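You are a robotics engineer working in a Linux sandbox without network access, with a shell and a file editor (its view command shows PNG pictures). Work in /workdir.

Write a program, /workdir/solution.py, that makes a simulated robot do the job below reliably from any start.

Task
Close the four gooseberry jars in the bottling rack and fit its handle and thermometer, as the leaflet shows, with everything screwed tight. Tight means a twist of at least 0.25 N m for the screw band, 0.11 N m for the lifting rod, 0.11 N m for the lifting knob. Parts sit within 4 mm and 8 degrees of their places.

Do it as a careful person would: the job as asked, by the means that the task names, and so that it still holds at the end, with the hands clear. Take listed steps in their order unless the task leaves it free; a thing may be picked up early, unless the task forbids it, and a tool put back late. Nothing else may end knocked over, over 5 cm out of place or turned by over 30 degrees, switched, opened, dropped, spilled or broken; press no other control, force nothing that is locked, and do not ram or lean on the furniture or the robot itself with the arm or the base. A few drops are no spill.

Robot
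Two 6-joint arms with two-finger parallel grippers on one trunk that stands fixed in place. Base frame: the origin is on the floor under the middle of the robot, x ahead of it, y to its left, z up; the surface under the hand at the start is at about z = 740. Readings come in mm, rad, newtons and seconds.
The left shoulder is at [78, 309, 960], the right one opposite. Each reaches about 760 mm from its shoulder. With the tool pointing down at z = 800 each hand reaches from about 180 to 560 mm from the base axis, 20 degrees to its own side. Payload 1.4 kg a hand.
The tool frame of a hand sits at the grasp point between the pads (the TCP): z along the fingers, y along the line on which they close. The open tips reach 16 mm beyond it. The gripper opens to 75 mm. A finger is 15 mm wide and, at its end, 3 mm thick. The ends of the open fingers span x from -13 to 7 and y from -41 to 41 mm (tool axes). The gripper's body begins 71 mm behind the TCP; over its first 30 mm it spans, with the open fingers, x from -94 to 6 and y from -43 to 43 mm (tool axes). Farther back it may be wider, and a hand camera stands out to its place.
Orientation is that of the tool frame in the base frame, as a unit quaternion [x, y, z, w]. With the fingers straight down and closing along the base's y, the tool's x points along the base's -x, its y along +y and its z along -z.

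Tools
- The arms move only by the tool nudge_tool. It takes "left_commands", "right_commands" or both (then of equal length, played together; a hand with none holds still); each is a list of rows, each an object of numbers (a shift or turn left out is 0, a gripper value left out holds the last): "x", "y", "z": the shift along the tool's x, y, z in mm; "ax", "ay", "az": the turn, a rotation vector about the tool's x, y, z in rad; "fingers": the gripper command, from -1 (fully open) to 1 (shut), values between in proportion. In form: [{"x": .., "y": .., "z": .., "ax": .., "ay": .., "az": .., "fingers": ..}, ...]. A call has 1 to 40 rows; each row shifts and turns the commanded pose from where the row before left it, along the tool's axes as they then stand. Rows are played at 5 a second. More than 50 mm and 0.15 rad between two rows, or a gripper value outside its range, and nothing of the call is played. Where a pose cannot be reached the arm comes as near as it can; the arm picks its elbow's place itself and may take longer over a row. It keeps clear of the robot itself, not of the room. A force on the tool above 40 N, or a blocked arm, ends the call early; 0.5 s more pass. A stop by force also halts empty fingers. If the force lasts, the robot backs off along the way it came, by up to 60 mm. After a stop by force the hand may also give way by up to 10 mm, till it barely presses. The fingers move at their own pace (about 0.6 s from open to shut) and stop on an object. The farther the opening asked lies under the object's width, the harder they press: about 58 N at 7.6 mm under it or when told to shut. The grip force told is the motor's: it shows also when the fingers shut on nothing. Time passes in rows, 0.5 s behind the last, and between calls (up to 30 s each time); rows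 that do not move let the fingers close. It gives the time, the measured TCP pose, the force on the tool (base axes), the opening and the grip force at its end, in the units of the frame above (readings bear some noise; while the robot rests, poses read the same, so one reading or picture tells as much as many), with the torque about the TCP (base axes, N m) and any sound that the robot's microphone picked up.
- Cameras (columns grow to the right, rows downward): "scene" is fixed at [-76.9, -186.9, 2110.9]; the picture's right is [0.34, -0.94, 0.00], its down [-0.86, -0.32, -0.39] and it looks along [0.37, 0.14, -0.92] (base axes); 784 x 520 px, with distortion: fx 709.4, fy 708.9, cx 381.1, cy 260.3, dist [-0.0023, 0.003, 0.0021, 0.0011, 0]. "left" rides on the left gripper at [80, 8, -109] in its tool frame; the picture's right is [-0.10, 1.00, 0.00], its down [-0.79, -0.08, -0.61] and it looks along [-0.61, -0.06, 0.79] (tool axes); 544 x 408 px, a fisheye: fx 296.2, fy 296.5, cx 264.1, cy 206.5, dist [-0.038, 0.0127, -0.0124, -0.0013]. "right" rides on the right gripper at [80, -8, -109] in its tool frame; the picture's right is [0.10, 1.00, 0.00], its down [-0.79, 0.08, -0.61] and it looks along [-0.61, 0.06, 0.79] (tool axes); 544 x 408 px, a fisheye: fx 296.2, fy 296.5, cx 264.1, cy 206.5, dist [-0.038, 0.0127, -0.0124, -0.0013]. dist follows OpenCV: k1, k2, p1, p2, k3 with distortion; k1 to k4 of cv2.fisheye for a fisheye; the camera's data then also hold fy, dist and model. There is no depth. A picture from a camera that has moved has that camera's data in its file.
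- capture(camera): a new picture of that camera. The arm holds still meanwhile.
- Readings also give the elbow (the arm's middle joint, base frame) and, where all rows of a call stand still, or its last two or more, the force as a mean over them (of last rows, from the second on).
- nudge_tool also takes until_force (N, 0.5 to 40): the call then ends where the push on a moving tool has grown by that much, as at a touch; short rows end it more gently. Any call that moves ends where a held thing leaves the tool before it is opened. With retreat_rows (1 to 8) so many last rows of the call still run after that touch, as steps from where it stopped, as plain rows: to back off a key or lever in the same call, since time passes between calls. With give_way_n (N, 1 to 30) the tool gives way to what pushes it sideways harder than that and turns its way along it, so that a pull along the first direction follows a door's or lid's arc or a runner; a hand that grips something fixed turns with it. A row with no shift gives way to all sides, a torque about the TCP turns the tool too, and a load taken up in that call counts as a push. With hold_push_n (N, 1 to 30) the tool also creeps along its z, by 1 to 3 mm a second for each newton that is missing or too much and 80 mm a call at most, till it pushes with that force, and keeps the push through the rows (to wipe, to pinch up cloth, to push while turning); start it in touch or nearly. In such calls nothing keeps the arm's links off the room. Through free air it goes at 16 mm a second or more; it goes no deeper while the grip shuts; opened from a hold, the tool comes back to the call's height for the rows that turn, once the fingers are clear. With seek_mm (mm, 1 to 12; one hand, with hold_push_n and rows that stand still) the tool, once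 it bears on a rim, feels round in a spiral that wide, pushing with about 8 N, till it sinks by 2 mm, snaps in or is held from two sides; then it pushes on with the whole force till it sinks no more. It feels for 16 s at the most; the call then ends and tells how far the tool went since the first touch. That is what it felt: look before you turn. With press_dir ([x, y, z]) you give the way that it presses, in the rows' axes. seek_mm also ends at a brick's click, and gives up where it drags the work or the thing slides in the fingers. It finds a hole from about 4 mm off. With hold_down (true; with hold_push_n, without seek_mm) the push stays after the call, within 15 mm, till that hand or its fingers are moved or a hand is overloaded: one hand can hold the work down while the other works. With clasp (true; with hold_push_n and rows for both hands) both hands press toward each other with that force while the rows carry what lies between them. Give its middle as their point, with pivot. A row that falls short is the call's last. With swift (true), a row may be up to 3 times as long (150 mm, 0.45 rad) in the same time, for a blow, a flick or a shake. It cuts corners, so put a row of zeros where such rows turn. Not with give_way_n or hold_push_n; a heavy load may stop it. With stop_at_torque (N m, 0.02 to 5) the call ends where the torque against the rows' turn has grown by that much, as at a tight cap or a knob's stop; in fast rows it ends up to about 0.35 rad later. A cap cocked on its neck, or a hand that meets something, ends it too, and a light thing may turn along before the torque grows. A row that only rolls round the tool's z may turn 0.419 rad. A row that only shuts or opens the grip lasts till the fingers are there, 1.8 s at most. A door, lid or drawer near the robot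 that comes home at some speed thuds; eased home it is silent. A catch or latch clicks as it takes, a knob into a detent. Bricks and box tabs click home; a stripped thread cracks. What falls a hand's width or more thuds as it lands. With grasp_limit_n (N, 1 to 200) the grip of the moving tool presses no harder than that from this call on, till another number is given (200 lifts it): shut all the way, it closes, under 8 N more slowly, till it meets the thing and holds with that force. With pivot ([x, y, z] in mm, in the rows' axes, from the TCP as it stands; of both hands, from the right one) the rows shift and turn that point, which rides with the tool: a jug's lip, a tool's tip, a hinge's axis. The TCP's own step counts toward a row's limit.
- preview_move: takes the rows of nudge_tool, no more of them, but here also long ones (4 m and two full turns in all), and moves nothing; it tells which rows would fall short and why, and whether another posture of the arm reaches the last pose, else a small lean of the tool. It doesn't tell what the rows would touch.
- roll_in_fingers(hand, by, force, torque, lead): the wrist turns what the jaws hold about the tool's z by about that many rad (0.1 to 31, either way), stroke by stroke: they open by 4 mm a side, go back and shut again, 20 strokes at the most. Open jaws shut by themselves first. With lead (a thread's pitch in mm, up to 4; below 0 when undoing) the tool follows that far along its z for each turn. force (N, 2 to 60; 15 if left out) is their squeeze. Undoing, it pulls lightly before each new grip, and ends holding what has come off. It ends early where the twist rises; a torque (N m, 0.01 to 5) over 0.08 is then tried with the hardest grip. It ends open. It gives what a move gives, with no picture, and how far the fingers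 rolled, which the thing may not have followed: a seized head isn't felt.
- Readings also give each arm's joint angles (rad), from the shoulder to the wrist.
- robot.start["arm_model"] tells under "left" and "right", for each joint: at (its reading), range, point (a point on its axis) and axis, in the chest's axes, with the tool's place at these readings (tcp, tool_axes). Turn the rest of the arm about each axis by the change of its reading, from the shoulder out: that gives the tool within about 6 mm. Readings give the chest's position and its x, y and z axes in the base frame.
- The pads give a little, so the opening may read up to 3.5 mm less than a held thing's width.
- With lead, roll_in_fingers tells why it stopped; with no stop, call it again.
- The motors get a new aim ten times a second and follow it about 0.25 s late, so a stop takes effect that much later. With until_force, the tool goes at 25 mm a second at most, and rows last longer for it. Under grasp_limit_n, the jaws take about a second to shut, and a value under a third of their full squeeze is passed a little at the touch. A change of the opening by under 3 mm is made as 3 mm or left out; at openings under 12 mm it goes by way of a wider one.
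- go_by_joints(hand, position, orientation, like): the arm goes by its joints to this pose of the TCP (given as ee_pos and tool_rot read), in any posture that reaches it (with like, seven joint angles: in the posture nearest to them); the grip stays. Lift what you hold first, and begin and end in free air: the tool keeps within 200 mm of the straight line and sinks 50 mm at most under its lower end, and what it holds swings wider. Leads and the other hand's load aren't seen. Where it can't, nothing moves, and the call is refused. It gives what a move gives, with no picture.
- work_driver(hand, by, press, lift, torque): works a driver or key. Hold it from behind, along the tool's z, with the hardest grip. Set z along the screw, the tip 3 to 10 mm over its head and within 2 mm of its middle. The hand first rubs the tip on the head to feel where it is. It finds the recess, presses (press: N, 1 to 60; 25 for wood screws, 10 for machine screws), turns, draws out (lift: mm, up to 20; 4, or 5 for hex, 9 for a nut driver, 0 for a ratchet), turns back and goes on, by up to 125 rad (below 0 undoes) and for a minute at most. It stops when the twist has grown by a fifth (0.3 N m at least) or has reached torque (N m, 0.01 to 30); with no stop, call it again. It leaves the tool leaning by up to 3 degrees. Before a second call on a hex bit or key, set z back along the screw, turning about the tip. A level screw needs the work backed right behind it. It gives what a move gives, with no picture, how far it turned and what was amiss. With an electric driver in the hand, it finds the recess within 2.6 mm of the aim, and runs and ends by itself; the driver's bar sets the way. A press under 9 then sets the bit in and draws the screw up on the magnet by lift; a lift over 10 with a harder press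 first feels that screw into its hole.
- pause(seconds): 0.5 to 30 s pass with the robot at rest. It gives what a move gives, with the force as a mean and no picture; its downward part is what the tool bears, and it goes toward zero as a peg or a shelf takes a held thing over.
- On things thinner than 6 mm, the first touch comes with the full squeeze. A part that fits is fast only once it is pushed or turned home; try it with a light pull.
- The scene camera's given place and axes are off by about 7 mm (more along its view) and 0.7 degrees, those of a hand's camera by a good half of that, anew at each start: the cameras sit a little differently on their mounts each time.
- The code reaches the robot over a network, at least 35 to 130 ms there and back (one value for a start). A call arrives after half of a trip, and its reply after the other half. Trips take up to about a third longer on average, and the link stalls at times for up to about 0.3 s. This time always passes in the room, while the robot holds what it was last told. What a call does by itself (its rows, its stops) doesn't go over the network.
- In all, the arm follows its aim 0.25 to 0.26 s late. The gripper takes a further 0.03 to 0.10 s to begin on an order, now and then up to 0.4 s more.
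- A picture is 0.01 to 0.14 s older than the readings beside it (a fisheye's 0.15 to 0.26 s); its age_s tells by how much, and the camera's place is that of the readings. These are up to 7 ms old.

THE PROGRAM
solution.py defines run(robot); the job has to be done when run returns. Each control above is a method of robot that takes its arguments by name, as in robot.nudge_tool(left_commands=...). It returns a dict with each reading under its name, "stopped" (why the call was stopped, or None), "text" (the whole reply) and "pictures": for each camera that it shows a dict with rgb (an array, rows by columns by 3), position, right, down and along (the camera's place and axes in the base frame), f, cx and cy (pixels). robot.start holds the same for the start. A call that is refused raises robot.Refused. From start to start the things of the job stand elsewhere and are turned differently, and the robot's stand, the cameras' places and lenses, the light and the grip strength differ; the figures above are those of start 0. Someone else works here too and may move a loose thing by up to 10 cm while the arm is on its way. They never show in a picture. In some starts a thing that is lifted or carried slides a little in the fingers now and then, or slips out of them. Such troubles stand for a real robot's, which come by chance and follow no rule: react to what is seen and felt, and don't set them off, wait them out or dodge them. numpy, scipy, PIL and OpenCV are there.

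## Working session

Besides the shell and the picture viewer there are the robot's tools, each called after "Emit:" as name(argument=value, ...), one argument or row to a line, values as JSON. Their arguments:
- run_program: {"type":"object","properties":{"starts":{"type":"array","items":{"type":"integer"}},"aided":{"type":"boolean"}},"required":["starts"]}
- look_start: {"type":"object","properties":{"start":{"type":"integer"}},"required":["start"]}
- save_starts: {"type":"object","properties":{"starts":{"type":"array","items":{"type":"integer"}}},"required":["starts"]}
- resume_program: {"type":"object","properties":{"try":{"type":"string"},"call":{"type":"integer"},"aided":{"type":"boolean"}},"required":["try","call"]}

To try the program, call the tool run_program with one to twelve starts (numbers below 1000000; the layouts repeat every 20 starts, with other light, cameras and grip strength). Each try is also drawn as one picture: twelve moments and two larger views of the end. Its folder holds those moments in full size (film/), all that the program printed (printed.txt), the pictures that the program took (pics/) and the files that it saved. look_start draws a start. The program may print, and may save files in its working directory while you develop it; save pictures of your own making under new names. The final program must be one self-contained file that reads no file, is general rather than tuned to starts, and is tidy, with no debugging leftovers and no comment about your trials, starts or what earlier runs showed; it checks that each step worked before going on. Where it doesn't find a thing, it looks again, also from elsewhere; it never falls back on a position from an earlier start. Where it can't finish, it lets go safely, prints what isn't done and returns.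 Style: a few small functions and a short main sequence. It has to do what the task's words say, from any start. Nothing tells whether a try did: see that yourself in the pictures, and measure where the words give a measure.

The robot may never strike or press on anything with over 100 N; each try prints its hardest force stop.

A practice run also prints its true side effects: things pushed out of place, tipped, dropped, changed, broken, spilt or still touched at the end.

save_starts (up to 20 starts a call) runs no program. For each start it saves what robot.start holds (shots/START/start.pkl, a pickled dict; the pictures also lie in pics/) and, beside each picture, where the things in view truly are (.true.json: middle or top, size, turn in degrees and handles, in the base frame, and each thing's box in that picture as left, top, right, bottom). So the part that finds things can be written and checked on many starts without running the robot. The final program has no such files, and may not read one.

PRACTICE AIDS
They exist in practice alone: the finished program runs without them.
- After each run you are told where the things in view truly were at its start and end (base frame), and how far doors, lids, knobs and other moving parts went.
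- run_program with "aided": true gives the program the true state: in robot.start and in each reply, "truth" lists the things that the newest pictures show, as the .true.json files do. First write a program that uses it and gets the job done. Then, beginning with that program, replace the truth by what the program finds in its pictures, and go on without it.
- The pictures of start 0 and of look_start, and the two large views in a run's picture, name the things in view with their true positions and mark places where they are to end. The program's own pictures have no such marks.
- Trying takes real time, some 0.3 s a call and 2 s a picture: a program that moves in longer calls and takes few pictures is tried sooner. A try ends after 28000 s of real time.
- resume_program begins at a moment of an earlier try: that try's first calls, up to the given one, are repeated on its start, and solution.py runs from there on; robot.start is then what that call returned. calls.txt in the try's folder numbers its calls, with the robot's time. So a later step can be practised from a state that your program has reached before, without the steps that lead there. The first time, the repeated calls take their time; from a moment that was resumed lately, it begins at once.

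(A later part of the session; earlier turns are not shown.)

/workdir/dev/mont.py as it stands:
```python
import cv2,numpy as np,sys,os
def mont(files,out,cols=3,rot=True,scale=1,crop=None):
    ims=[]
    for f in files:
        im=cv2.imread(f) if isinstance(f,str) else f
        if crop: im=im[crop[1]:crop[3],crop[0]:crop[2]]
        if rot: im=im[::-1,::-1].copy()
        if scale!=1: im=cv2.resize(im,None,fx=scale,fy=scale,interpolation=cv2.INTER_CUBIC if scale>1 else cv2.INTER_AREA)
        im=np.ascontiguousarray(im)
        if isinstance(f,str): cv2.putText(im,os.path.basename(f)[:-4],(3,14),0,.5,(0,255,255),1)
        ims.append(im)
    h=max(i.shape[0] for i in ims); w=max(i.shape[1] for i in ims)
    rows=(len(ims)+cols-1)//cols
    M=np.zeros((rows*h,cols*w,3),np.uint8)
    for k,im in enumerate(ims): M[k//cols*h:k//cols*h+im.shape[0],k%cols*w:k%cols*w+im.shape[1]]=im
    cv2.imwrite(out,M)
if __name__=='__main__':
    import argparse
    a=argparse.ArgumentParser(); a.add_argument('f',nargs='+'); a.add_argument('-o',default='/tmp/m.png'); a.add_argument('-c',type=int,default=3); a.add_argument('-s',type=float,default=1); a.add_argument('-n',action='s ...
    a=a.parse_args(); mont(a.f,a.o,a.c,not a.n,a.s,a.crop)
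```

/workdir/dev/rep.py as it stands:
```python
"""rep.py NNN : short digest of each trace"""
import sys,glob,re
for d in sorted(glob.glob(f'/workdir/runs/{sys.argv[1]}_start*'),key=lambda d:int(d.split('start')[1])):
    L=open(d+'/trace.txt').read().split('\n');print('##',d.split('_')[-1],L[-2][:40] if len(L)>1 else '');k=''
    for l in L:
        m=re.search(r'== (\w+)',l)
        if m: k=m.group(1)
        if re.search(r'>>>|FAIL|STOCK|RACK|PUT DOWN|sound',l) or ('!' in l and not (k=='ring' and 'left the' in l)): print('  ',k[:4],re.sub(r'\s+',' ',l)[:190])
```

```bash
cd /workdir && cat src/f_find.py; cat dev/hooks.py; cat /tmp/ringexp.py
```

```text
# ---------------------------------------------------------------- finding the parts

def doubled(directions):
    x, y = np.moveaxis(directions, -1, 0)
    return np.stack([x * x - y * y, 2 * x * y], -1)


def grain(colours, sharpness=0):
    """The direction of the edges in a picture as a doubled angle, up to 1 in size."""
    slopes = np.stack([cv2.Sobel(np.log(colours + 20), -1, 1 - k, k) / 8 for k in (0, 1)], 3)
    angles = doubled(slopes).sum(2)
    size = np.linalg.norm(angles, axis=2) + 1e-9
    return angles * ((size / maximum_filter(size, 3)) ** sharpness / (size + 0.0015))[..., None]


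def hues(view, pixels):
    """How much redder and how much bluer than the view's wood some pixels are."""
    wood = view.pixels(table_grid(20, TABLE, view.eye * [0, 1, 0] + [480, 0, 0], (150, 200)))
    ratios = [np.log(view.colours(p) + 12) @ np.float32([[1, 0], [-1, -1], [0, 1]]) for p in (pixels, wood[view.shows(wood)])]
    return np.moveaxis(ratios[0] - np.median(ratios[1], 0), -1, 0) if len(ratios[1]) else np.zeros((2, *pixels.shape[:-1]))


def roundness(view, pixels):
    return grain(view.colours(pixels))


def greenness(view, pixels):
    red, blue = hues(view, pixels)
    return (np.clip((-red - 0.45 * blue - 0.08) / 0.15, 0, 1) * (red > -0.24))[..., None]


def redness(view, pixels):
    return np.clip(hues(view, pixels)[0] - 0.4, 0, 0.5)[..., None]


def steepness(view, pixels):
    colours = cv2.GaussianBlur(np.log(view.colours(pixels) + 20), (0, 0), 2.2)
    return np.sqrt(sum(cv2.Sobel(colours, -1, 1 - k, k) ** 2 for k in (0, 1)).sum(2, keepdims=True))


def mosaic(views, cue, height):
    """A grid over the table at a height, and what the views together show of a cue there."""
    grid = table_grid(2, TABLE + height, (470, 0), (270, 680))
    total, weight = 0, 0.3
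    for view in views:
        pixels = view.pixels(grid)
        trust = cv2.erode(np.float32(view.shows(pixels)), None, iterations=5 if cue is steepness else 1)
        trust = trust * (300 / np.linalg.norm(grid - view.eye, axis=2)) ** 3
        total, weight = total + trust[..., None] * cue(view, pixels), weight + trust
    return grid, total / weight[..., None]


def places(views, cue, height, inner, outer):
    """Places at a height where the views agree on a cue between two radii, the plainest first."""
    grid, shown = mosaic(views, cue, height)
    around = table_grid(2, 0, (0, 0), (outer, outer))[..., 1::-1]
    radius = np.linalg.norm(around, axis=2, keepdims=True)
    kernel = (radius >= inner) * (radius <= outer) / (radius + 4)
    kernel = kernel / kernel.sum() * (doubled(unit(around)) if cue is roundness else 1)
    score = sum(cv2.filter2D(shown[..., k], -1, kernel[..., k]) for k in range(shown.shape[2]))
    peaks = (score == maximum_filter(score, outer + 1)) & (score > 0.01)
    return sorted(zip(score[peaks], grid[peaks]), key=lambda peak: -peak[0])[:60]


def plain_spots(views):
    """Places in front of the robot round which no edge of a board or of anything else shows."""
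    grid, shown = mosaic(views, steepness, 5)
    edges = cv2.dilate(np.float32(shown), cv2.getStructuringElement(cv2.MORPH_ELLIPSE, (35, 35)))[::10, ::10]
    spots = grid[::10, ::10]
    near = (np.abs(spots[..., 0] - 420) < 150) & (np.abs(spots[..., 1]) < 480)
    return spots[near & (edges < np.percentile(edges[near], 25))]


def tint_at(views, place):
    """How much redder and bluer a place is than what lies around it."""
    rings = [place + np.vstack([r * compass(24) for r in radii]) for radii in ((7, 13, 17, 19), (36, 46, 56))]
    return np.mean([hues(v, v.pixels(rings[0])).mean(1) - np.median(hues(v, v.pixels(rings[1])), 1) for v in views], 0)


def nearest_views(views, place, count):
    around = place + 25 * compass(6)
    showing = [view for view in views if view.shows(view.pixels(around)).sum() > 4]
    return sorted(showing, key=lambda view: np.linalg.norm(view.eye - place))[:count]


def crowding(points, normals):
    """How many edge points lie along with each one; edges that fall together in a picture count once."""
    apart = points[:, None] - points
    return np.exp(-(apart * normals).sum(2) ** 2 / 4 - (apart ** 2).sum(2) / 25).sum(1)


def slide(views, kind, pose, shifts=np.zeros((1, 3)), every=1):
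    """How well the views show a part at a pose, for each of some shifts; a view may be 2 mm out."""
    total = 0
    for view in views:
        edges = kind.outline(carry(inverse(pose), view.eye))[::every]
        middle = carry(pose, edges.points.mean(0))
        pitch = max(view.focal[0] / np.linalg.norm(middle - view.eye), 0.8)
        moves = (view.pixels(middle + shifts) - view.pixels(middle)) / pitch
        half = np.ceil(np.abs(moves).max(0)) + 2
        grid = table_grid(1, 0, (0, 0), half)[..., :2]
        pixels, normals = edges.drawn(view, pose)
        met = (sample(view.grain, pixels + pitch * grid[:, :, None]) * doubled(normals)).sum(3)
        scores = (met - 0.12 * view.shows(pixels)) @ np.minimum(2.8 / crowding(pixels / pitch, normals), every) / kind.size
        total = total + sample(np.float32(maximum_filter(scores, 3)), (moves + half)[:, ::-1])
    return total / max(len(views), 1)


def likeness(views, kind, pose):
    """How plainly the views show a part at a pose; a jar's faint edges are helped by the green of its contents."""
    score = np.max(slide(views, kind, pose))
    if kind is JAR and views:
        inside = carry(pose, np.vstack([17 * compass(8) + z * UP for z in (10, 25, 40)]))
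        score += 0.1 * np.mean([greenness(view, view.pixels(inside)) for view in views])
    return score


def attitudes(lean):
    """Ways to stand or lie with this lean."""
    count = 1 if lean % 180 == 0 else 16 if 45 < lean < 135 else 10
    return [spin(360 * i / count) @ turn([np.radians(lean), 0, 0]) for i in range(count)]


def resting(kind, axes, place, level):
    """The part's pose with its blob over a place and its lowest point on a level."""
    pose = frame(place - axes @ (kind.middle * UP), axes)
    return shifted(pose, (level - carry(pose, kind.hull)[:, 2].min()) * UP)


SHIFTS = block(np.arange(-14, 15, 2), np.arange(-14, 15, 2), np.arange(-12, 17, 2))
STANDING = [2, 2, 0.5, 0.01, 0.01, 0.01]


def levelled(views, kind, poses):
    """Where a part nearly stands on the table, a board or a puck: its poses, fitted anew as standing there."""
    standing = {}
    for pose, level in itertools.product(poses, (TABLE, BOARD, PUCK_TOP)[:3 if kind is RING else 2]):
        if abs(level - pose[2, 3]) < 9 and lean(pose) < 35:
            standing.setdefault(level, resting(kind, spin(heading(pose)), carry(pose, kind.middle * UP), level))
    return [fit_pose(views, pose, kind.outline, STANDING, (5, 4, 3, 2, 2)).pose for pose in standing.values()]


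def best_match(views, kind, poses):
    """The best score and pose of a part near any of some poses; standing level is the likeliest."""
    trials = []
    for pose in poses:
        scores = slide(views, kind, pose, SHIFTS, 2) + np.zeros(len(SHIFTS))
        trials.append((scores.max() * (1.2 if lean(pose) < 1 else 1), shifted(pose, SHIFTS[scores.argmax()])))
    best = [pose for _, pose in sorted(trials, key=lambda trial: -trial[0])[:4]]
    poses = [fit_pose(views, pose, kind.outline, [4, 4, 4, 8, 8, 8], (5, 4, 3, 2), kind.middle * UP).pose for pose in best]
    trials = [(likeness(views, kind, pose), pose) for pose in poses + levelled(views, kind, sorted(best + poses, key=lean))]
    return max(trials, key=lambda trial: trial[0] + (0.03 + 0.1 * abs(trial[0])) * (lean(trial[1]) < 0.1))


def starts(kind, place, level=TABLE + 8):
    """The ways in which a part may rest at a place."""
    return [resting(kind, axes, place, level) for lean in kind.leans for axes in attitudes(lean)]


class Thing:
    def __init__(self, kind, pose):
        self.kind, self.pose = kind, pose

    @property
    def place(self):
        return carry(self.pose, self.kind.middle * UP)

    @property
    def top(self):
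        return carry(self.pose, self.kind.hull)[:, 2].max()

    def covers(self, points):
        """How far points are outside the part (below 0: inside)."""
        local = carry(inverse(self.pose), points)[..., None, :]
        radius, bottom, top = self.kind.bulk.T
        out, over = np.hypot(local[..., 0], local[..., 1]) - radius, np.abs(local[..., 2] - (bottom + top) / 2) - (top - bottom) / 2
        return (np.hypot(np.maximum(out, 0), np.maximum(over, 0)) + np.minimum(np.maximum(out, over), 0)).min(-1)


LOW = (roundness, 24, 8, 28)
SEARCHES = {  # where to look, how many places to try, and the limits of the tint there
    RING: (LOW, 6, (0.05, -0.2), (1, 1)),
    LID: (LOW, 6, (-1, -0.12), (-0.07, 1)),
    BAND: (LOW, 7, (-0.1, -1), (1, 0.08)),
    JAR: ((greenness, 35, 0, 24), 6, (-1, -1), (0.15, 0.03)),
    THERMOMETER: ((redness, 143, 0, 10), 2, (-9, -9), (9, 9)),
    ROD: ((roundness, 118, 3, 12), 6, (-9, -9), (9, 9)),
    KNOB: (LOW, 10, (-0.08, -0.4), (0.3, 0.12))}


STANDS = {RING: (PUCK, PUCK_TOP), THERMOMETER: (HOLDER, BOARD)}


def in_rack(rack, place):
    return np.abs(carry(inverse(rack), place)[:2]).max() < 88


def find_things(views, rack, wanted, taken):
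    """The wanted number of each kind, as far as the views show them away from the rack and from places taken."""
    maps, things = functools.cache(lambda cue: places(views, *cue)), []

    def vacant(kind, place):
        others = [other for other in things + taken if other.kind is not STANDS.get(kind, [None])[0]]
        near = [np.hypot(*(place - other.place)[:2]) < other.kind.bulk[:, 0].max() + 12 for other in others]
        return not in_rack(rack, place) and not any(near)

    for kind, (cue, tries, low, high) in SEARCHES.items():
        trials = []
        for strength, place in maps(cue) if wanted[kind] else []:
            near = nearest_views(views, place, 8) if len(trials) < tries and vacant(kind, place) else []
            if near and np.all((low < tint_at(near, place)) & (tint_at(near, place) < high)):
                score, pose = best_match(near[:6], kind, starts(kind, place))
                trials.append((score + strength / 2, Thing(kind, pose)))
        for _, thing in sorted(trials, key=lambda trial: -trial[0]):
            if sum(other.kind is kind for other in things) < wanted[kind] and vacant(kind, thing.place):
                things.append(thing)
        taken = taken + [Thing(HOLDER, thing.pose) for thing in things if thing.kind is kind is THERMOMETER]
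    return things
# ---- development tracing
import os,re,traceback,io
cv2.setNumThreads(1)
np.set_printoptions(precision=1,suppress=True,linewidth=200)
TAP=None;SCENE=None;LASTFIT=[]
START=int(re.search(r'start(\d+)',os.getcwd()).group(1)) if 'start' in os.getcwd() else -1
TRACE=open('trace.txt','w') if START>=0 else None
def log(*a): _print(f'{TAP.n:4d} {TAP.clock:5.0f}',*a,flush=True,file=TRACE)
import builtins;_print=builtins.print
def print(*a): log('>>>',*a)
def dg(a,b): g=gap(a,b);return f'{g[:3]}{np.degrees(g[3:])}'
def hook(f):
    name=f.__name__.rstrip('_');orig=globals()[name];globals()[name]=lambda *a,**k:f(orig,*a,**k)
_look=Arm.look
def _look2(self):
    v=_look(self);v.n=TAP.n
    TAP.put(dict(kind='view',side=self.side,pose=v.pose,tool=v.tool,angles=v.angles,width=float(self.width),errors=self.chain.errors,mount=self.chain.true_mount(),tag=traceback.extract_stack()[-2].name))
    return v
Arm.look=_look2
_send=Arm.send
def _send2(self,rows,**o):
    r=_send(self,rows,**o);t=self.reply['text']
    extra=[l for l in t.split('\n') if 'sound' in l]
    if extra or not r and 'torque grew' not in t: log('   !',self.side,self.reply['stopped'],extra,[l[:150] for l in t.split('\n') if 'reach' in l],self.pose[:3,3])
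    return r
Arm.send=_send2
def note(what,**k): TAP.put(dict(kind='note',what=what,**k))
def truth(kind,place):
    l=[t for t in TAP.truth or [] if kind.name in t['name'] and np.hypot(*(np.array(t['centre'][:2])-place[:2]))<30]
    return ' '.join(f"truth{t['centre']}{t['foot_top_z'][0]} y{t['yaw']} t{t['tilt']}" for t in l)
@hook
def fit_pose_(o,*a,**k):
    f=o(*a,**k);LASTFIT.append(f);del LASTFIT[:-10];return f
@hook
def get_bearings_(o,s):
    o(s);log('rack',s.rack[:2,3],round(heading(s.rack),1),'cpu',round(time.process_time()),' '.join(f'{t.kind.name[:3]}({t.place[0]:.0f},{t.place[1]:.0f},{lean(t.pose):.0f})' for t in s.loose))
LASTMATCH=[]
@hook
def best_match_(o,V,*a):
    r=o(V,*a);LASTMATCH[:]=[[v.n for v in V],round(float(r[0]),2),r[1][:3,3],round(lean(r[1]))];return r
@hook
def take_stock_(o,s,V):
    n=len(s.loose);o(s,V)
    if n: log('STOCK',' '.join(f'{t.kind.name[:3]}({t.place[0]:.0f},{t.place[1]:.0f},{lean(t.pose):.0f})' for t in s.loose[n:]))
@hook
def hop_(o,s,ring,leg,V):
    p=ring.place;o(s,ring,leg,V);log('  hop',(ring.place-p)[:2])
@hook
def put_down_(o,s,arm,end):
    t=arm.load;o(s,arm,end);log('  PUT DOWN',t.kind.name,t.place,f'lean {lean(t.pose):.0f}')
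@hook
def inspect_(o,s,arm,t):
    p=t.place;n=TAP.n
    try: V=o(s,arm,t)
    except Trouble: note('inspect',part=t.kind.name,pose=t.pose,ok=False,views=LASTMATCH[0]);log('inspect FAIL',t.kind.name,p,LASTMATCH[1:],truth(t.kind,p));raise
    note('inspect',part=t.kind.name,pose=t.pose,ok=True,views=[v.n for v in V])
    log('inspect',t.kind.name,arm.side[0],t.pose[:3,3],f'lean {lean(t.pose):.1f} yaw {wrapped(heading(t.pose),60):.0f} moved',t.place-p,f'score {likeness(V,t.kind,t.pose):.2f}',truth(t.kind,t.place));return V
@hook
def refine_(o,V,t,*a,**k):
    p=t.pose@frame(t.kind.middle*UP);r=o(V,t,*a,**k);note('refine',part=t.kind.name,pose=t.pose,views=[v.n for v in V],by=traceback.extract_stack()[-3].name,score=r)
    log('  refine',dg(p,t.pose@frame(t.kind.middle*UP)),f'score {r:.2f} share {LASTFIT[-1].share:.2f}',truth(t.kind,t.place));return r
@hook
def reach_for_(o,s,arm,t,hold,grasp,V):
    o(s,arm,t,hold,grasp,V);log('  at',arm.side[0],f'pitch {180-lean(grasp):.0f}',dg(t.pose@grasp,arm.pose),'F',arm.force)
@hook
def check_load_(o,arm,*a):
    P=frame(arm.hold.height*UP);h=arm.held
    try: v=o(arm,*a)
    except Trouble: log('  load lost w',arm.width);raise
    note('load',part=arm.load.kind.name,pose=arm.load.pose,views=[v.n],held=arm.held)
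    log('  load w',arm.width,'pad',carry(arm.held,arm.hold.height*UP),dg(h@P,arm.held@P),f'share {LASTFIT[-1].share:.2f}');return v
@hook
def aim_at_(o,s,v,seat):
    r=o(s,v,seat);note('aim',part=seat.base.kind.name,pose=shifted(seat.base.pose,r[:3,3]-seat.pose[:3,3]),views=[v.n]);log('  aim',seat.pose[:3,3],r[:3,3]-seat.pose[:3,3],f'share {LASTFIT[-1].share:.2f}');return r
@hook
def press_(o,arm,goal,h):
    m=gap(goal,arm.pose)[:3];r=o(arm,goal,h);log(f'   press {h:.0f} from',m,'to',gap(goal,arm.pose)[:3],'F',arm.force,'w',arm.width);return r
STROKES=[]
@hook
def stroke_(o,arm,poses,hold,tw):
    f=arm.follow;info=[]
    def follow(p,**k):
        z=arm.pose[2,3];r=f(p,**k)
        if 'stop_at_torque' in k: info.append(f'{arm.pose[2,3]-z:.1f}/{float(arm.torque[2]):.2f}')
        return r
    arm.follow=follow
    try: r=o(arm,poses,hold,tw)
    finally: del arm.follow
    STROKES.append(f"{r[0]:.0f}{'S' if r[1] else ''}:{info[0]}");return r
@hook
def tighten_(o,*a):
    del STROKES[:]
    try: return o(*a)
    finally: log('  strokes',' '.join(STROKES))
@hook
def widest_stroke_(o,*a):
    r=o(*a);log('  stroke',r[0].side[0],f'pitch {180-lean(r[1][0]):.0f} n {len(r[1])}');return r
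@hook
def rack_moved_(o,s,v):
    r=o(s,v);f=LASTFIT[-1];log('  rack',dg(s.rack,f.pose),f'share {f.share:.2f} count {f.count:.0f}');return r
@hook
def find_rack_(o,s,arm):
    p=s.rack;o(s,arm);log('  RACK found',dg(p,s.rack),[round(f.share,2) for f in LASTFIT[-4:]])
class Pick(pickle.Pickler):
    def persistent_id(s,x):
        if x is TAP: return 'tap'
        if isinstance(x,Kind): return 'kind:'+x.name
def state(s): return dict(rack=s.rack,spots=s.spots,loose=[(t.kind.name,t.pose) for t in s.loose],fixed=[(t.kind.name,t.pose) for t in s.fixed],arms={a.side:dict(errors=a.chain.errors,seat=a.chain.seat,sag=a.sag,way=a.way,slack=a.slack,aim=a.aim) for a in s.arms})
@hook
def install_(o,s,seat):
    note('state',part=seat.kind.name,**state(s));log('==',seat.kind.name,'cpu',round(time.process_time()))
    if seat.kind.name in SKIP.get(START,SKIP.get(None,())): return
    try: o(s,seat)
    except Trouble as e:
        log('FAILED',e)
        if not GO_ON: raise
SKIP={};GO_ON=True
@hook
def run_(o,robot):
    global TAP
    TAP=Tap(robot);o(TAP);log('end cpu',round(time.process_time()))
def restore(robot,run,n):
    """scene as it was at the state note of an earlier try"""
    global TAP
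    L=readlog(run);d=[d for d in L if d['kind']=='note' and d['what']=='state' and d['n']==n][0]
    class R:
        start=L[0]['reply'];Refused=robot.Refused
        def __getattr__(s,k): return getattr(robot,k)
    TAP=Tap(R());s=Scene(TAP);K={k.name:k for k in globals().values() if isinstance(k,Kind)}
    s.rack=d['rack'];s.spots=d['spots'];s.loose=[Thing(K[k],p) for k,p in d['loose']];s.fixed=[Thing(K[k],p) for k,p in d['fixed']]
    r=TAP.pause(seconds=.5)
    for a in s.arms:
        e=d['arms'][a.side];a.note(r);a.chain.errors=e['errors'];a.chain.seat=e['seat'];a.sag,a.way,a.slack,a.aim=e['sag'],e['way'],e['slack'],e['aim']
    return s
def ringtruth(arm,home):
    t=min([t for t in TAP.truth if 'ring' in t['name']] or [dict(centre=[0,0,0],tilt=0,size=0)],key=lambda t:np.hypot(*(np.array(t['centre'][:2])-home[:2])))
    return np.array(t['centre']),t['tilt'],t.get('size')
def scoop_hold(rolls,w,h,r):
    hold=Hold(0.5,6,10,w)
    axes=np.array([[pointing(yaw)@turn([np.radians(roll),0,0]) for yaw in hold.yaws] for roll in rolls])
    tips=np.stack([np.ones(axes.shape[:2]),-np.sign(axes[...,2,1])*w/2,np.full(axes.shape[:2],15.5)],-1)
    hold.grasps=frame(-r*unit(axes[...,2]*[1,1,0])-h*UP-apply(axes,tips),axes);return hold
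def run(robot):
    global TAP
    TAP=Tap(robot);s=Scene(TAP);get_bearings(s);note('state',part='x',**state(s))
    rings=sorted([t for t in s.loose if t.kind is RING],key=lambda t:abs(t.place[0]-430))
    P=[(45,16,5,19.5,8),(45,16,5,18.5,9),(35,19,5,19,7),(52,15,5,19,10)];k=STARTS.index(START)
    for i,ring in enumerate(rings):
      roll,w,h,r,rise=P[(i+k)%4];hold=scoop_hold((-roll,roll),w,h,r)
      def plan(): return cheapest(Leg(arm,hold,None,c,0*c) for arm in s.arms for c in [strains(s,arm,hold,frame(ring.pose[:3,3]),ring,25)])
      for attempt in range(2):
       try:
        leg=plan();V=inspect(s,leg.arm,ring);leg=plan();arm=leg.arm;ring.pose=frame(ring.pose[:3,3])
        if leg.cost==np.inf: log('EXP no plan',roll);break
        reach_for(s,arm,ring,hold,leg.grasp,V);arm.look();c0=ringtruth(arm,ring.place)[0]
        goal=ring.pose@leg.grasp;way=unit(goal[:3,2]*[1,1,0]);m=gap(goal,arm.pose)[:3]
        arm.glide(shifted(goal,rise*UP+2*way),step=4,rest=1);arm.look();c1,t1,_=ringtruth(arm,ring.place);m1=gap(goal,arm.pose)[:3]
        arm.grip(0,grasp_limit_n=10);w0=float(arm.width);arm.look();c2,t2,_=ringtruth(arm,ring.place)
        arm.glide(shifted(arm.pose,15*UP),step=8,rest=1);arm.look();c3,t3,_=ringtruth(arm,ring.place);w1=float(arm.width)
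        log(f'EXP {roll} {w} {h} {r} {rise} {arm.side[0]} cost {leg.cost:.1f} way {np.degrees(np.arctan2(way[1],way[0])):.0f} at {m@way:.1f} {m[2]:.1f} -> {m1@way:.1f} {m1[2]:.1f} tilt {t1} | w {w0} {(c2-c0)@way:.0f} t {t2} | w {w1} z {(c3-c0)[2]} t {t3}')
        if w1<2.5: let_go(arm,hold);continue
        ends=[e for e in compass(4,45)*53+ring.pose[:3,3]*[1,1,0]+BOARD*UP if e[1]>ring.place[1]]
        end=max(ends,key=lambda e:min(o.covers(e+6*UP) for o in s.around(ring))-e[0]/100)
        G=shifted(goal,end-ring.pose[:3,3]+(h+1)*UP)
        arm.glide(shifted(G,30*UP),step=15,rest=1);arm.lower(shifted(G,np.outer([14,5],UP)));z=press(arm,G,0)
        let_go(arm,hold);arm.look();c,tilt,_=ringtruth(arm,end);log(f'EXP    put {z:.1f}',c-c0-(end-ring.pose[:3,3]),tilt);ring.pose=frame(end);break
       except Trouble as e: log('EXP T',e)
STARTS=[0,15,2]
```

```bash
cd /workdir && grep -h "EXP\| at \|!" runs/053_start*/trace.txt | cut -c1-220; python dev/rep.py 049 | cut -c1-200 | head -120
```

```text
  77   192   at l pitch 45 [ 0.4 -0.4 -0.7][-0.2  0.2 -0.2] F [-0.8 -0.1  0.4]
  84   196 EXP 45 16 5 19.5 8 l cost nan way 45 at 0.3 -1.0 -> 0.4 1.5 tilt 0 | w 5.7 3 t 4 | w 5.7 z 13.0 t 4
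  92   205 EXP    put 3.0 [ 3.5  3.5 -0.1] 0
 105   223   at l pitch 45 [ 0.5 -1.6  0.2][-0.4 -0.2 -0.1] F [-1.8 -0.7  1.7]
 112   227 EXP 45 16 5 18.5 9 l cost nan way 45 at -0.6 0.1 -> -0.3 4.0 tilt 0 | w 5.2 3 t 6 | w 4.3 z 7.0 t 23
 113   229    ! left stopped in row 4 (left hand): the held thing left the tool; the commanded pose is now the measured one [] [] [317.1  94.4 794.7]
 120   236 EXP    put -1.0 [ 43.5 -25.5  10.3] 32
 133   253   at l pitch 35 [ 0.2 -0.5  1.5][ 0.  -0.1  0.1] F [-2.9  1.3  2. ]
 140   262 EXP 35 19 5 19 7 l cost nan way 37 at 0.2 1.5 -> 0.3 3.2 tilt 1 | w 11.0 2 t 2 | w 5.7 z 4.0 t 12
 148   271 EXP    put 0.9 [ 5.5  4.5 -1.6] 0
 154   280 EXP T the left hand cannot reach [290.  38. 785.]
 160   291 EXP T the left hand cannot reach [290.  38. 785.]
  77   182   at l pitch 45 [-0.5  0.  -0.2][ 0.3  0.1 -0.2] F [ 1.  -1.4 -0.2]
  84   187 EXP 45 16 5 18.5 9 l cost nan way 53 at -0.6 -0.8 -> 0.2 5.3 tilt 5 | w 2.9 7 t 38 | w 3.1 z 13.0 t 39
  88   193    ! left stopped in row 2 (left hand): the held thing left the tool; the commanded pose is now the measured one [] [] [406.1 277.6 766.9]
  92   196 EXP    put -0.7 [5.5 2.5 1.8] 0
 105   214   at l pitch 35 [-1.4  0.8  0.1][0.  0.4 0.2] F [-0.7 -0.7 -0.9]
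 112   219 EXP 35 19 5 19 7 l cost nan way 52 at -0.5 -0.5 -> -0.2 2.3 tilt 1 | w 5.6 4 t 6 | w 5.8 z 16.0 t 7
 120   228 EXP    put -0.5 [3.5 5.5 1.8] 0
 131   246   at l pitch 52 [ 1.   0.2 -0.3][ 0.  -0.1  0.1] F [-0.2  0.2  0.7]
 138   251 EXP 52 15 5 19 10 l cost nan way 7 at 0.1 -1.3 -> 0.6 6.8 tilt 5 | w 0.0 9 t 33 | w 0.0 z -1.0 t 33
 147   266 EXP T the left hand cannot reach [544. 224. 782.]
 157   280   at l pitch 45 [ 0.3  0.4 -0.2][0.2 0.1 0.1] F [ 1.9 -0.8 -0.9]
 163   285    ! left stopped in row 3 (left hand): the held thing left the tool; the commanded pose is now the measured one [] [] [593.6 248.1 786.8]
 164   285 EXP 45 16 5 19.5 8 l cost nan way 52 at 0.2 -1.0 -> 0.7 2.0 tilt 0 | w 5.8 3 t 4 | w 0.0 z -1.0 t 33
 178   304   at l pitch 45 [-0.1  0.5 -0.4][ 0.2  0.4 -0.2] F [-4.5  0.7 -0.2]
 185   309 EXP 45 16 5 19.5 8 l cost nan way 53 at 0.1 -0.9 -> 0.6 2.3 tilt 33 | w 0.0 1 t 33 | w 0.0 z 0.0 t 33
  80   199   at l pitch 35 [-1.4 -2.1 -2.3][-0.8  0.  -0.3] F [-3.4 -1.8  6.4]
  87   208 EXP 35 19 5 19 7 l cost nan way 30 at -1.8 -2.1 -> -1.1 -1.0 tilt 73 | w 16.1 15 t 10 | w 5.9 z -11.0 t 9
  95   217 EXP    put -2.8 [ 17.5  20.5 -15.6] 0
 106   236   at l pitch 52 [ 0.2 -0.  -0.2][0.2 0.1 0.2] F [ 0.4  0.1 -0.2]
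 113   240 EXP 52 15 5 19 10 l cost nan way -53 at 1.5 0.3 -> 3.2 10.3 tilt 0 | w 0.0 1 t 0 | w 0.0 z 0.0 t 0
 126   264   at l pitch 52 [0.1 0.  0.6][-0.   0.   0.2] F [-0.7  0.2  1.2]
 133   268 EXP 52 15 5 19 10 l cost nan way -53 at 1.0 0.8 -> 2.8 11.0 tilt 0 | w 0.0 0 t 0 | w 0.0 z 0.0 t 0
 149   292   at l pitch 45 [-0.7 -0.4  0.2][ 0.2  0.6 -0.3] F [-1.3  0.   1.3]
 155   297    ! left stopped in row 3 (left hand): the held thing left the tool; the commanded pose is now the measured one [] [] [515.2 -19.6 795. ]
 156   297 EXP 45 16 5 19.5 8 l cost nan way 22 at -0.6 0.4 -> -0.1 3.7 tilt 0 | w 4.8 4 t 13 | w 0.0 z -1.0 t 33
 163   308 EXP T the left hand cannot reach [544. -51. 779.]
 176   324   at l pitch 45 [ 3.4 -0.8  6.3][ 0.3 -0.9  0. ] F [ 0.7 -0.8  2.9]
 183   328 EXP 45 16 5 18.5 9 l cost nan way 8 at 3.8 7.1 -> 2.6 8.0 tilt 0 | w 0.0 0 t 0 | w 0.0 z 0.0 t 0
 190   339 EXP T the left hand cannot reach [604. -59. 779.]
## start0  527   827 end cpu 208
   ring  330 539 inspect FAIL ring [474.4 117.9 752. ] [0.01, array([487. , 107.5, 771. ]), 26] 
   ring  330 539 >>> Trying again: the ring is not where it was.
   ring  363 576 STOCK rin(509,82,0)
   ring  386 611 inspect FAIL ring [476. 116.2 752. ] [-0.0, array([488.3, 103. , 774.1]), 28] 
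   ring  386 611 >>> Trying again: the ring is not where it was.
   ring  419 649 STOCK rin(503,76,30)
   ring  450 706 >>> Trying again: the fingers did not get the ring.
   ring  469 737 >>> Trying again: the fingers did not get the ring.
   ring  487 759 >>> Trying again: the fingers did not get the ring.
   ring  506 791 >>> Trying again: the fingers did not get the ring.
   ring  507 793 ! right None [] ["right hand out of reach, approached as far as the arm can: row 1 (row 1: the arm can't take that pose from this posture; short by 10.0 mm and 0.017 ra"] [488.9 58.
   ring  507 793 inspect FAIL ring [486.3 58.2 766.7] [0.38, array([483.5, 56.1, 762.3]), 6] truth[485.0, 63.0, 764.0]762.0 y-17.0 t180
   ring  507 793 >>> Trying again: the right hand was stopped on its way.
   ring  527 827 inspect FAIL ring [499.3 108.7 752. ] [0.39, array([485.9, 58.4, 761. ]), 0] truth[500.0, 106.0, 752.0]750.0 y-19.0 t180
   ring  527 827 >>> Trying again: the left hand cannot reach [ 495. 102. 1035.].
   ring  527 827 FAILED a ring could not be fitted
   lid  527 827 inspect FAIL lid [255.3 21.9 752.1] [0.39, array([485.9, 58.4, 761. ]), 0] truth[240.0, 18.0, 752.0]738.0 y128.0 t5
   lid  527 827 >>> Trying again: the left hand cannot reach [ 495. 102. 1035.].
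   lid  527 827 inspect FAIL lid [255.3 21.9 752.1] [0.39, array([485.9, 58.4, 761. ]), 0] truth[240.0, 18.0, 752.0]738.0 y128.0 t5
   lid  527 827 >>> Trying again: the left hand cannot reach [ 495. 102. 1035.].
   lid  527 827 inspect FAIL lid [255.3 21.9 752.1] [0.39, array([485.9, 58.4, 761. ]), 0] truth[240.0, 18.0, 752.0]738.0 y128.0 t5
   lid  527 827 >>> Trying again: the left hand cannot reach [ 495. 102. 1035.].
   lid  527 827 inspect FAIL lid [255.3 21.9 752.1] [0.39, array([485.9, 58.4, 761. ]), 0] truth[240.0, 18.0, 752.0]738.0 y128.0 t5
   lid  527 827 >>> Trying again: the left hand cannot reach [ 495. 102. 1035.].
   lid  527 827 inspect FAIL lid [255.3 21.9 752.1] [0.39, array([485.9, 58.4, 761. ]), 0] truth[240.0, 18.0, 752.0]738.0 y128.0 t5
   lid  527 827 >>> Trying again: the left hand cannot reach [ 495. 102. 1035.].
   lid  527 827 inspect FAIL lid [255.3 21.9 752.1] [0.39, array([485.9, 58.4, 761. ]), 0] truth[240.0, 18.0, 752.0]738.0 y128.0 t5
   lid  527 827 >>> Trying again: the left hand cannot reach [ 495. 102. 1035.].
   lid  527 827 inspect FAIL lid [255.3 21.9 752.1] [0.39, array([485.9, 58.4, 761. ]), 0] truth[240.0, 18.0, 752.0]738.0 y128.0 t5
   lid  527 827 >>> Trying again: the left hand cannot reach [ 495. 102. 1035.].
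   lid  527 827 inspect FAIL lid [255.3 21.9 752.1] [0.39, array([485.9, 58.4, 761. ]), 0] truth[240.0, 18.0, 752.0]738.0 y128.0 t5
   lid  527 827 >>> Trying again: the left hand cannot reach [ 495. 102. 1035.].
   lid  527 827 inspect FAIL lid [255.3 21.9 752.1] [0.39, array([485.9, 58.4, 761. ]), 0] truth[240.0, 18.0, 752.0]738.0 y128.0 t5
   lid  527 827 >>> Trying again: the left hand cannot reach [ 495. 102. 1035.].
   lid  527 827 inspect FAIL lid [255.3 21.9 752.1] [0.39, array([485.9, 58.4, 761. ]), 0] truth[240.0, 18.0, 752.0]738.0 y128.0 t5
   lid  527 827 >>> Trying again: the left hand cannot reach [ 495. 102. 1035.].
   lid  527 827 inspect FAIL lid [255.3 21.9 752.1] [0.39, array([485.9, 58.4, 761. ]), 0] truth[240.0, 18.0, 752.0]738.0 y128.0 t5
   lid  527 827 >>> Trying again: the left hand cannot reach [ 495. 102. 1035.].
   lid  527 827 inspect FAIL lid [255.3 21.9 752.1] [0.39, array([485.9, 58.4, 761. ]), 0] truth[240.0, 18.0, 752.0]738.0 y128.0 t5
   lid  527 827 >>> Trying again: the left hand cannot reach [ 495. 102. 1035.].
   lid  527 827 FAILED a lid could not be fitted
   lid  527 827 inspect FAIL lid [255.3 21.9 752.1] [0.39, array([485.9, 58.4, 761. ]), 0] truth[240.0, 18.0, 752.0]738.0 y128.0 t5
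   lid  527 827 >>> Trying again: the left hand cannot reach [ 495. 102. 1035.].
   lid  527 827 inspect FAIL lid [255.3 21.9 752.1] [0.39, array([485.9, 58.4, 761. ]), 0] truth[240.0, 18.0, 752.0]738.0 y128.0 t5
   lid  527 827 >>> Trying again: the left hand cannot reach [ 495. 102. 1035.].
   lid  527 827 inspect FAIL lid [255.3 21.9 752.1] [0.39, array([485.9, 58.4, 761. ]), 0] truth[240.0, 18.0, 752.0]738.0 y128.0 t5
   lid  527 827 >>> Trying again: the left hand cannot reach [ 495. 102. 1035.].
   lid  527 827 inspect FAIL lid [255.3 21.9 752.1] [0.39, array([485.9, 58.4, 761. ]), 0] truth[240.0, 18.0, 752.0]738.0 y128.0 t5
   lid  527 827 >>> Trying again: the left hand cannot reach [ 495. 102. 1035.].
   lid  527 827 inspect FAIL lid [255.3 21.9 752.1] [0.39, array([485.9, 58.4, 761. ]), 0] truth[240.0, 18.0, 752.0]738.0 y128.0 t5
   lid  527 827 >>> Trying again: the left hand cannot reach [ 495. 102. 1035.].
   lid  527 827 inspect FAIL lid [255.3 21.9 752.1] [0.39, array([485.9, 58.4, 761. ]), 0] truth[240.0, 18.0, 752.0]738.0 y128.0 t5
   lid  527 827 >>> Trying again: the left hand cannot reach [ 495. 102. 1035.].
   lid  527 827 inspect FAIL lid [255.3 21.9 752.1] [0.39, array([485.9, 58.4, 761. ]), 0] truth[240.0, 18.0, 752.0]738.0 y128.0 t5
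   lid  527 827 >>> Trying again: the left hand cannot reach [ 495. 102. 1035.].
   lid  527 827 inspect FAIL lid [255.3 21.9 752.1] [0.39, array([485.9, 58.4, 761. ]), 0] truth[240.0, 18.0, 752.0]738.0 y128.0 t5
   lid  527 827 >>> Trying again: the left hand cannot reach [ 495. 102. 1035.].
   lid  527 827 inspect FAIL lid [255.3 21.9 752.1] [0.39, array([485.9, 58.4, 761. ]), 0] truth[240.0, 18.0, 752.0]738.0 y128.0 t5
   lid  527 827 >>> Trying again: the left hand cannot reach [ 495. 102. 1035.].
   lid  527 827 inspect FAIL lid [255.3 21.9 752.1] [0.39, array([485.9, 58.4, 761. ]), 0] truth[240.0, 18.0, 752.0]738.0 y128.0 t5
   lid  527 827 >>> Trying again: the left hand cannot reach [ 495. 102. 1035.].
   lid  527 827 inspect FAIL lid [255.3 21.9 752.1] [0.39, array([485.9, 58.4, 761. ]), 0] truth[240.0, 18.0, 752.0]738.0 y128.0 t5
   lid  527 827 >>> Trying again: the left hand cannot reach [ 495. 102. 1035.].
   lid  527 827 inspect FAIL lid [255.3 21.9 752.1] [0.39, array([485.9, 58.4, 761. ]), 0] truth[240.0, 18.0, 752.0]738.0 y128.0 t5
   lid  527 827 >>> Trying again: the left hand cannot reach [ 495. 102. 1035.].
   lid  527 827 FAILED a lid could not be fitted
   lid  527 827 inspect FAIL lid [255.3 21.9 752.1] [0.39, array([485.9, 58.4, 761. ]), 0] truth[240.0, 18.0, 752.0]738.0 y128.0 t5
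   lid  527 827 >>> Trying again: the left hand cannot reach [ 495. 102. 1035.].
   lid  527 827 inspect FAIL lid [255.3 21.9 752.1] [0.39, array([485.9, 58.4, 761. ]), 0] truth[240.0, 18.0, 752.0]738.0 y128.0 t5
   lid  527 827 >>> Trying again: the left hand cannot reach [ 495. 102. 1035.].
   lid  527 827 inspect FAIL lid [255.3 21.9 752.1] [0.39, array([485.9, 58.4, 761. ]), 0] truth[240.0, 18.0, 752.0]738.0 y128.0 t5
   lid  527 827 >>> Trying again: the left hand cannot reach [ 495. 102. 1035.].
   lid  527 827 inspect FAIL lid [255.3 21.9 752.1] [0.39, array([485.9, 58.4, 761. ]), 0] truth[240.0, 18.0, 752.0]738.0 y128.0 t5
   lid  527 827 >>> Trying again: the left hand cannot reach [ 495. 102. 1035.].
   lid  527 827 inspect FAIL lid [255.3 21.9 752.1] [0.39, array([485.9, 58.4, 761. ]), 0] truth[240.0, 18.0, 752.0]738.0 y128.0 t5
   lid  527 827 >>> Trying again: the left hand cannot reach [ 495. 102. 1035.].
   lid  527 827 inspect FAIL lid [255.3 21.9 752.1] [0.39, array([485.9, 58.4, 761. ]), 0] truth[240.0, 18.0, 752.0]738.0 y128.0 t5
   lid  527 827 >>> Trying again: the left hand cannot reach [ 495. 102. 1035.].
   lid  527 827 inspect FAIL lid [255.3 21.9 752.1] [0.39, array([485.9, 58.4, 761. ]), 0] truth[240.0, 18.0, 752.0]738.0 y128.0 t5
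   lid  527 827 >>> Trying again: the left hand cannot reach [ 495. 102. 1035.].
   lid  527 827 inspect FAIL lid [255.3 21.9 752.1] [0.39, array([485.9, 58.4, 761. ]), 0] truth[240.0, 18.0, 752.0]738.0 y128.0 t5
   lid  527 827 >>> Trying again: the left hand cannot reach [ 495. 102. 1035.].
   lid  527 827 inspect FAIL lid [255.3 21.9 752.1] [0.39, array([485.9, 58.4, 761. ]), 0] truth[240.0, 18.0, 752.0]738.0 y128.0 t5
   lid  527 827 >>> Trying again: the left hand cannot reach [ 495. 102. 1035.].
   lid  527 827 inspect FAIL lid [255.3 21.9 752.1] [0.39, array([485.9, 58.4, 761. ]), 0] truth[240.0, 18.0, 752.0]738.0 y128.0 t5
   lid  527 827 >>> Trying again: the left hand cannot reach [ 495. 102. 1035.].
   lid  527 827 inspect FAIL lid [255.3 21.9 752.1] [0.39, array([485.9, 58.4, 761. ]), 0] truth[240.0, 18.0, 752.0]738.0 y128.0 t5
   lid  527 827 >>> Trying again: the left hand cannot reach [ 495. 102. 1035.].
   lid  527 827 inspect FAIL lid [255.3 21.9 752.1] [0.39, array([485.9, 58.4, 761. ]), 0] truth[240.0, 18.0, 752.0]738.0 y128.0 t5
   lid  527 827 >>> Trying again: the left hand cannot reach [ 495. 102. 1035.].
   lid  527 827 FAILED a lid could not be fitted
   lid  527 827 inspect FAIL lid [255.3 21.9 752.1] [0.39, array([485.9, 58.4, 761. ]), 0] truth[240.0, 18.0, 752.0]738.0 y128.0 t5
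   lid  527 827 >>> Trying again: the left hand cannot reach [ 495. 102. 1035.].
   lid  527 827 inspect FAIL lid [255.3 21.9 752.1] [0.39, array([485.9, 58.4, 761. ]), 0] truth[240.0, 18.0, 752.0]738.0 y128.0 t5
   lid  527 827 >>> Trying again: the left hand cannot reach [ 495. 102. 1035.].
   lid  527 827 inspect FAIL lid [255.3 21.9 752.1] [0.39, array([485.9, 58.4, 761. ]), 0] truth[240.0, 18.0, 752.0]738.0 y128.0 t5
   lid  527 827 >>> Trying again: the left hand cannot reach [ 495. 102. 1035.].
   lid  527 827 inspect FAIL lid [255.3 21.9 752.1] [0.39, array([485.9, 58.4, 761. ]), 0] truth[240.0, 18.0, 752.0]738.0 y128.0 t5
   lid  527 827 >>> Trying again: the left hand cannot reach [ 495. 102. 1035.].
   lid  527 827 inspect FAIL lid [255.3 21.9 752.1] [0.39, array([485.9, 58.4, 761. ]), 0] truth[240.0, 18.0, 752.0]738.0 y128.0 t5
   lid  527 827 >>> Trying again: the left hand cannot reach [ 495. 102. 1035.].
   lid  527 827 inspect FAIL lid [255.3 21.9 752.1] [0.39, array([485.9, 58.4, 761. ]), 0] truth[240.0, 18.0, 752.0]738.0 y128.0 t5
   lid  527 827 >>> Trying again: the left hand cannot reach [ 495. 102. 1035.].
   lid  527 827 inspect FAIL lid [255.3 21.9 752.1] [0.39, array([485.9, 58.4, 761. ]), 0] truth[240.0, 18.0, 752.0]738.0 y128.0 t5
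   lid  527 827 >>> Trying again: the left hand cannot reach [ 495. 102. 1035.].
   lid  527 827 inspect FAIL lid [255.3 21.9 752.1] [0.39, array([485.9, 58.4, 761. ]), 0] truth[240.0, 18.0, 752.0]738.0 y128.0 t5
   lid  527 827 >>> Trying again: the left hand cannot reach [ 495. 102. 1035.].
   lid  527 827 inspect FAIL lid [255.3 21.9 752.1] [0.39, array([485.9, 58.4, 761. ]), 0] truth[240.0, 18.0, 752.0]738.0 y128.0 t5
   lid  527 827 >>> Trying again: the left hand cannot reach [ 495. 102. 1035.].
   lid  527 827 inspect FAIL lid [255.3 21.9 752.1] [0.39, array([485.9, 58.4, 761. ]), 0] truth[240.0, 18.0, 752.0]738.0 y128.0 t5
   lid  527 827 >>> Trying again: the left hand cannot reach [ 495. 102. 1035.].
   lid  527 827 inspect FAIL lid [255.3 21.9 752.1] [0.39, array([485.9, 58.4, 761. ]), 0] truth[240.0, 18.0, 752.0]738.0 y128.0 t5
   lid  527 827 >>> Trying again: the left hand cannot reach [ 495. 102. 1035.].
   lid  527 827 inspect FAIL lid [255.3 21.9 752.1] [0.39, array([485.9, 58.4, 761. ]), 0] truth[240.0, 18.0, 752.0]738.0 y128.0 t5
   lid  527 827 >>> Trying again: the left hand cannot reach [ 495. 102. 1035.].
   lid  527 827 FAILED a lid could not be fitted
   band  527 827 inspect FAIL band [ 443.6 -388.2 764.3] [0.39, array([485.9, 58.4, 761. ]), 0] truth[440.0, -383.0, 760.0]750.0 y-90.0 t0
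   band  527 827 >>> Trying again: the left hand cannot reach [ 495. 102. 1035.].
   band  527 827 inspect FAIL band [ 443.6 -388.2 764.3] [0.39, array([485.9, 58.4, 761. ]), 0] truth[440.0, -383.0, 760.0]750.0 y-90.0 t0Traceback (most recent call last):
  File "/workdir/dev/rep.py", line 8, in <module>
    if re.search(r'>>>|FAIL|STOCK|RACK|PUT DOWN|sound',l) or ('!' in l and not (k=='ring' and 'left the' in l)): print('  ',k[:4],re.sub(r'\s+',' ',l)[:190])
                                                                                                                 ~~~~~^^^^^^^^^^^^^^^^^^^^^^^^^^^^^^^^^^^^^^^
BrokenPipeError: [Errno 32] Broken pipe
```

```bash
cd /workdir && cat dev/sub.py dev/rep.py dev/plan.py && cat dev/lib.py | head -70
```

```text
def sub(p,*pairs):
    s=open('/workdir/'+p).read()
    for a,b in zip(pairs[::2],pairs[1::2]):
        assert a in s,(p,a)
        s=s.replace(a,b)
    open('/workdir/'+p,'w').write(s)
def cut(p,a,b,new):
    s=open('/workdir/'+p).read();i=s.index(a);j=s.index(b,i) if b else len(s)
    open('/workdir/'+p,'w').write(s[:i]+new+s[j:])
"""rep.py NNN : short digest of each trace"""
import sys,glob,re
for d in sorted(glob.glob(f'/workdir/runs/{sys.argv[1]}_start*'),key=lambda d:int(d.split('start')[1])):
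    L=open(d+'/trace.txt').read().split('\n');print('##',d.split('_')[-1],L[-2][:40] if len(L)>1 else '');k=''
    for l in L:
        m=re.search(r'== (\w+)',l)
        if m: k=m.group(1)
        if re.search(r'>>>|FAIL|STOCK|RACK|PUT DOWN|sound',l) or ('!' in l and not (k=='ring' and 'left the' in l)): print('  ',k[:4],re.sub(r'\s+',' ',l)[:190])
from data import *
def scene_of(k):
    L=readlog(runname(k));s=Scene(FakeRobot(L[0]['reply']));rack,par=pickle.load(open(f'/workdir/dev/cache/cal{k}.pkl','rb'))
    for a in s.arms: a.chain.seat,a.chain.errors=par[a.side]
    D=pickle.load(open(f'/workdir/dev/cache/things{k}.pkl','rb'));s.rack=rack;s.spots=D['spots']
    s.fixed=[Thing(kind,s.rack@frame(place)) for kind,place in [(POCKET,p) for p in POCKETS]+[(TUBE,SLEEVE),(STUD,0*UP)]]
    for n,p in D['things']: t=Thing(KD[n],p);s.loose.append(t);s.note_stand(t)
    return s
def desc(leg,thing):
    return f"{leg.arm.side[0]}{180-lean(leg.grasp):.0f}" + (f"!{leg.cost:.0f}" if leg.cost>9 else '')
if __name__=='__main__':
  for k in map(int,sys.argv[1:]):
    s=scene_of(k);out=[];t0=time.time()
    for kind in KINDS:
        out.append(kind.name[:3].upper())
        for base in [t for t in s.fixed if t.kind is FITTINGS[kind].base]:
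            seat=Seat(kind,base);th=easiest(s,seat);d=''
            for i in range(4):
                leg=direct=next_leg(s,th,seat)
                try: stations(s,leg.arm if leg.cost<np.inf else s.nearer_arm(th.place),th.place)
                except Trouble: d+='NOLOOK'
                if direct.cost==np.inf and direct.hold is not ACROSS: leg=cheapest([direct]+relay_legs(s,th,fitter(s,th,seat)))
                if leg.cost==np.inf: d+='NONE';break
                if leg.hold is ACROSS: th.pose=frame([*leg.end[:2,3],BOARD]);d+=f'{180-lean(leg.grasp):.0f}h';continue
                d+=desc(leg,th)
                if leg is direct: break
                d+=f'[{HOLDS[kind].index(leg.hold)}>{leg.end[0,3]:.0f},{leg.end[1,3]:.0f},{lean(leg.end):.0f}]';th.pose=leg.end if lean(leg.end)<100 else resting(kind,leg.end[:3,:3]@turn([-np.radians(15),0,0]),carry(leg.end,kind.middle*UP),BOARD)
            th.pose=shifted(seat.pose,-seat.fitting.thread*UP)
            if seat.fitting.twist:
                try: a,P=widest_stroke(s,th,th.pose);d+=f'/{a.side[0]}{180-lean(P[0]):.0f}x{len(P)}'
                except Trouble: d+='NOTURN'
            s.loose.remove(th);s.fixed.append(th);out.append(d)
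    print(k,*out,round(time.time()-t0),flush=True)
import os
os.environ.setdefault('OMP_NUM_THREADS','1');os.environ.setdefault('OPENBLAS_NUM_THREADS','1')
import glob,pickle,sys,json,time
for _f in sorted(glob.glob('/workdir/src/[a-y]_*.py')): exec(compile(open(_f).read(),_f,'exec'))
cv2.setNumThreads(1)
np.set_printoptions(precision=2,suppress=True,linewidth=200)
from mont import mont
from tap import Tap,readlog
def load(run): return pickle.load(open(f'/workdir/runs/{run}/log.pkl','rb'))
_look=Arm.look
def _look2(self):
    v=_look(self)
    if isinstance(self.robot,Tap):
        v.n=self.robot.n
        self.robot.put(dict(kind='view',side=self.side,pose=v.pose,tool=v.tool,angles=v.angles,width=float(self.width),errors=self.chain.errors,mount=self.chain.true_mount(),tag=getattr(self.robot,'tag','') if 'tag' in self.robot.__dict__ else ''))
    return v
Arm.look=_look2
def picfiles(run):
    return [f for f in sorted(glob.glob(f'/workdir/runs/{run}/pics/*.png'),key=lambda f:int(os.path.basename(f).split('_')[0])) if not os.path.basename(f).startswith('000')]
def views(run,L=None,only=None):
    L=L or readlog(run);out=[];files=picfiles(run);k=-1;CH={h:Chain(L[0]['reply'],h) for h in('left','right')}
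    ncap=sum(d['kind']=='capture' for d in L);files=files[len(files)-ncap:]
    for i,d in enumerate(L):
        if d['kind']=='capture': k+=1;c=d
        if d['kind']=='view' and (only is None or only(d)):
            p=dict(c['reply']['pictures'][d['side']]);assert d['side'] in files[k],(files[k],d['side'])
            p['rgb']=cv2.imread(files[k])[...,::-1]
            v=View(p,CH[d['side']],d['angles']);v.__dict__.update({k:d[k] for k in('pose','tool','angles','width','errors','tag','n','side','mount')});v.file=files[k];v.raw=p['rgb'];v.truth=c['reply'].get('truth');hide_hand(v,v.width);out.append(v)
    return out
def resumed(robot,run,upto=10**9):
    L=readlog(run);now=robot.start;print('resume keys',[k for k in now if not k.startswith(('left','right'))])
    robot=Tap(robot);robot.start=L[0]['reply'];A={h:Arm(robot,h) for h in('left','right')}
    robot.f.seek(0);robot.f.truncate();robot.put(L[0])
    for d in L:
        if d['n']>upto: break
        if d['kind']=='view': A[d['side']].chain.errors=d['errors']
    r=robot.pause(seconds=.5)
    for a in A.values(): a.note(r);a.aim=a.read
    return robot,A,L
class Zoom:
    """upright pinhole crop of a view about a 3D point; half = half width in mm at the point"""
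    def __init__(s,v,point,half=45,size=560,gamma=1,up=UP):
        point=np.asarray(point,float);z=unit(point-v.eye);x=np.cross(z,up)
        if np.linalg.norm(x)<.15: x=-v.pose[:3,0]-z*(z@-v.pose[:3,0])
        x=unit(x);y=np.cross(z,x);s.R=np.c_[x,y,z];s.eye=v.eye;s.f=size/2/half*np.linalg.norm(point-v.eye);s.c=size/2;s.v=v
        g=np.stack(np.meshgrid(np.arange(size),np.arange(size)),-1)
        px=v.pixels(s.eye+s.rays(g)*100)
        im=cv2.remap(np.ascontiguousarray(v.raw),np.float32(px),None,cv2.INTER_CUBIC)
        if gamma!=1: im=np.uint8(255*(im/255.)**gamma)
        s.im=np.ascontiguousarray(im[...,::-1])
    def rays(s,g):
        g=np.asarray(g,float);return unit(np.concatenate([(g-s.c)/s.f,np.ones(g.shape[:-1]+(1,))],-1))@s.R.T
    def px(s,P):
        l=(np.asarray(P,float)-s.eye)@s.R;return l[...,:2]/l[...,2:]*s.f+s.c
    def dots(s,P,col=(0,0,255),r=1):
        for p in s.px(np.reshape(P,(-1,3))):
            if np.abs(p).max()<5000: cv2.circle(s.im,tuple(np.round(p*16).astype(int).tolist()),int(r*16),col,-1,cv2.LINE_AA,4)
        return s
    def ring(s,pose,r,z,col=(0,0,255),n=36): return s.dots(carry(pose,compass(n)*r+z*UP),col)
    def text(s,t): cv2.putText(s.im,str(t),(3,14),0,.5,(0,0,255),1);return s
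def show(zs,cols=3,out='/tmp/m.png'): mont([z.im if hasattr(z,'im') else z for z in zs],out,cols,False)
def tri(eyes,rays):
    A=sum(np.eye(3)-np.outer(r,r) for r in rays);b=sum((np.eye(3)-np.outer(r,r))@e for e,r in zip(eyes,rays));P=np.linalg.solve(A,b)
    return P,[np.linalg.norm(np.cross(P-e,r)) for e,r in zip(eyes,rays)]
def drawn(v,kind,T,half=40,size=400,gamma=1,centre=None,reach=2):
    z=Zoom(v,carry(T,[0,0,kind.stack[:,1:].mean() if centre is None else centre]),half,size,gamma)
    e=kind.outline(carry(inverse(T),v.eye));e,px,n,w=find_edges(v,T,e,reach);p0=v.pixels(carry(T,e.points));ok=(w>.3)&(np.abs(((px-p0)*n).sum(1))<.8)
    z.dots(carry(T,e.points[ok]),(255,0,0),1.3).dots(carry(T,e.points[~ok]),(0,0,255),1.3);return z
KD={k.name:k for k in KINDS+(POCKET,TUBE,STUD,FLATS)}
def notes(run,what=None,part=None,L=None):
```

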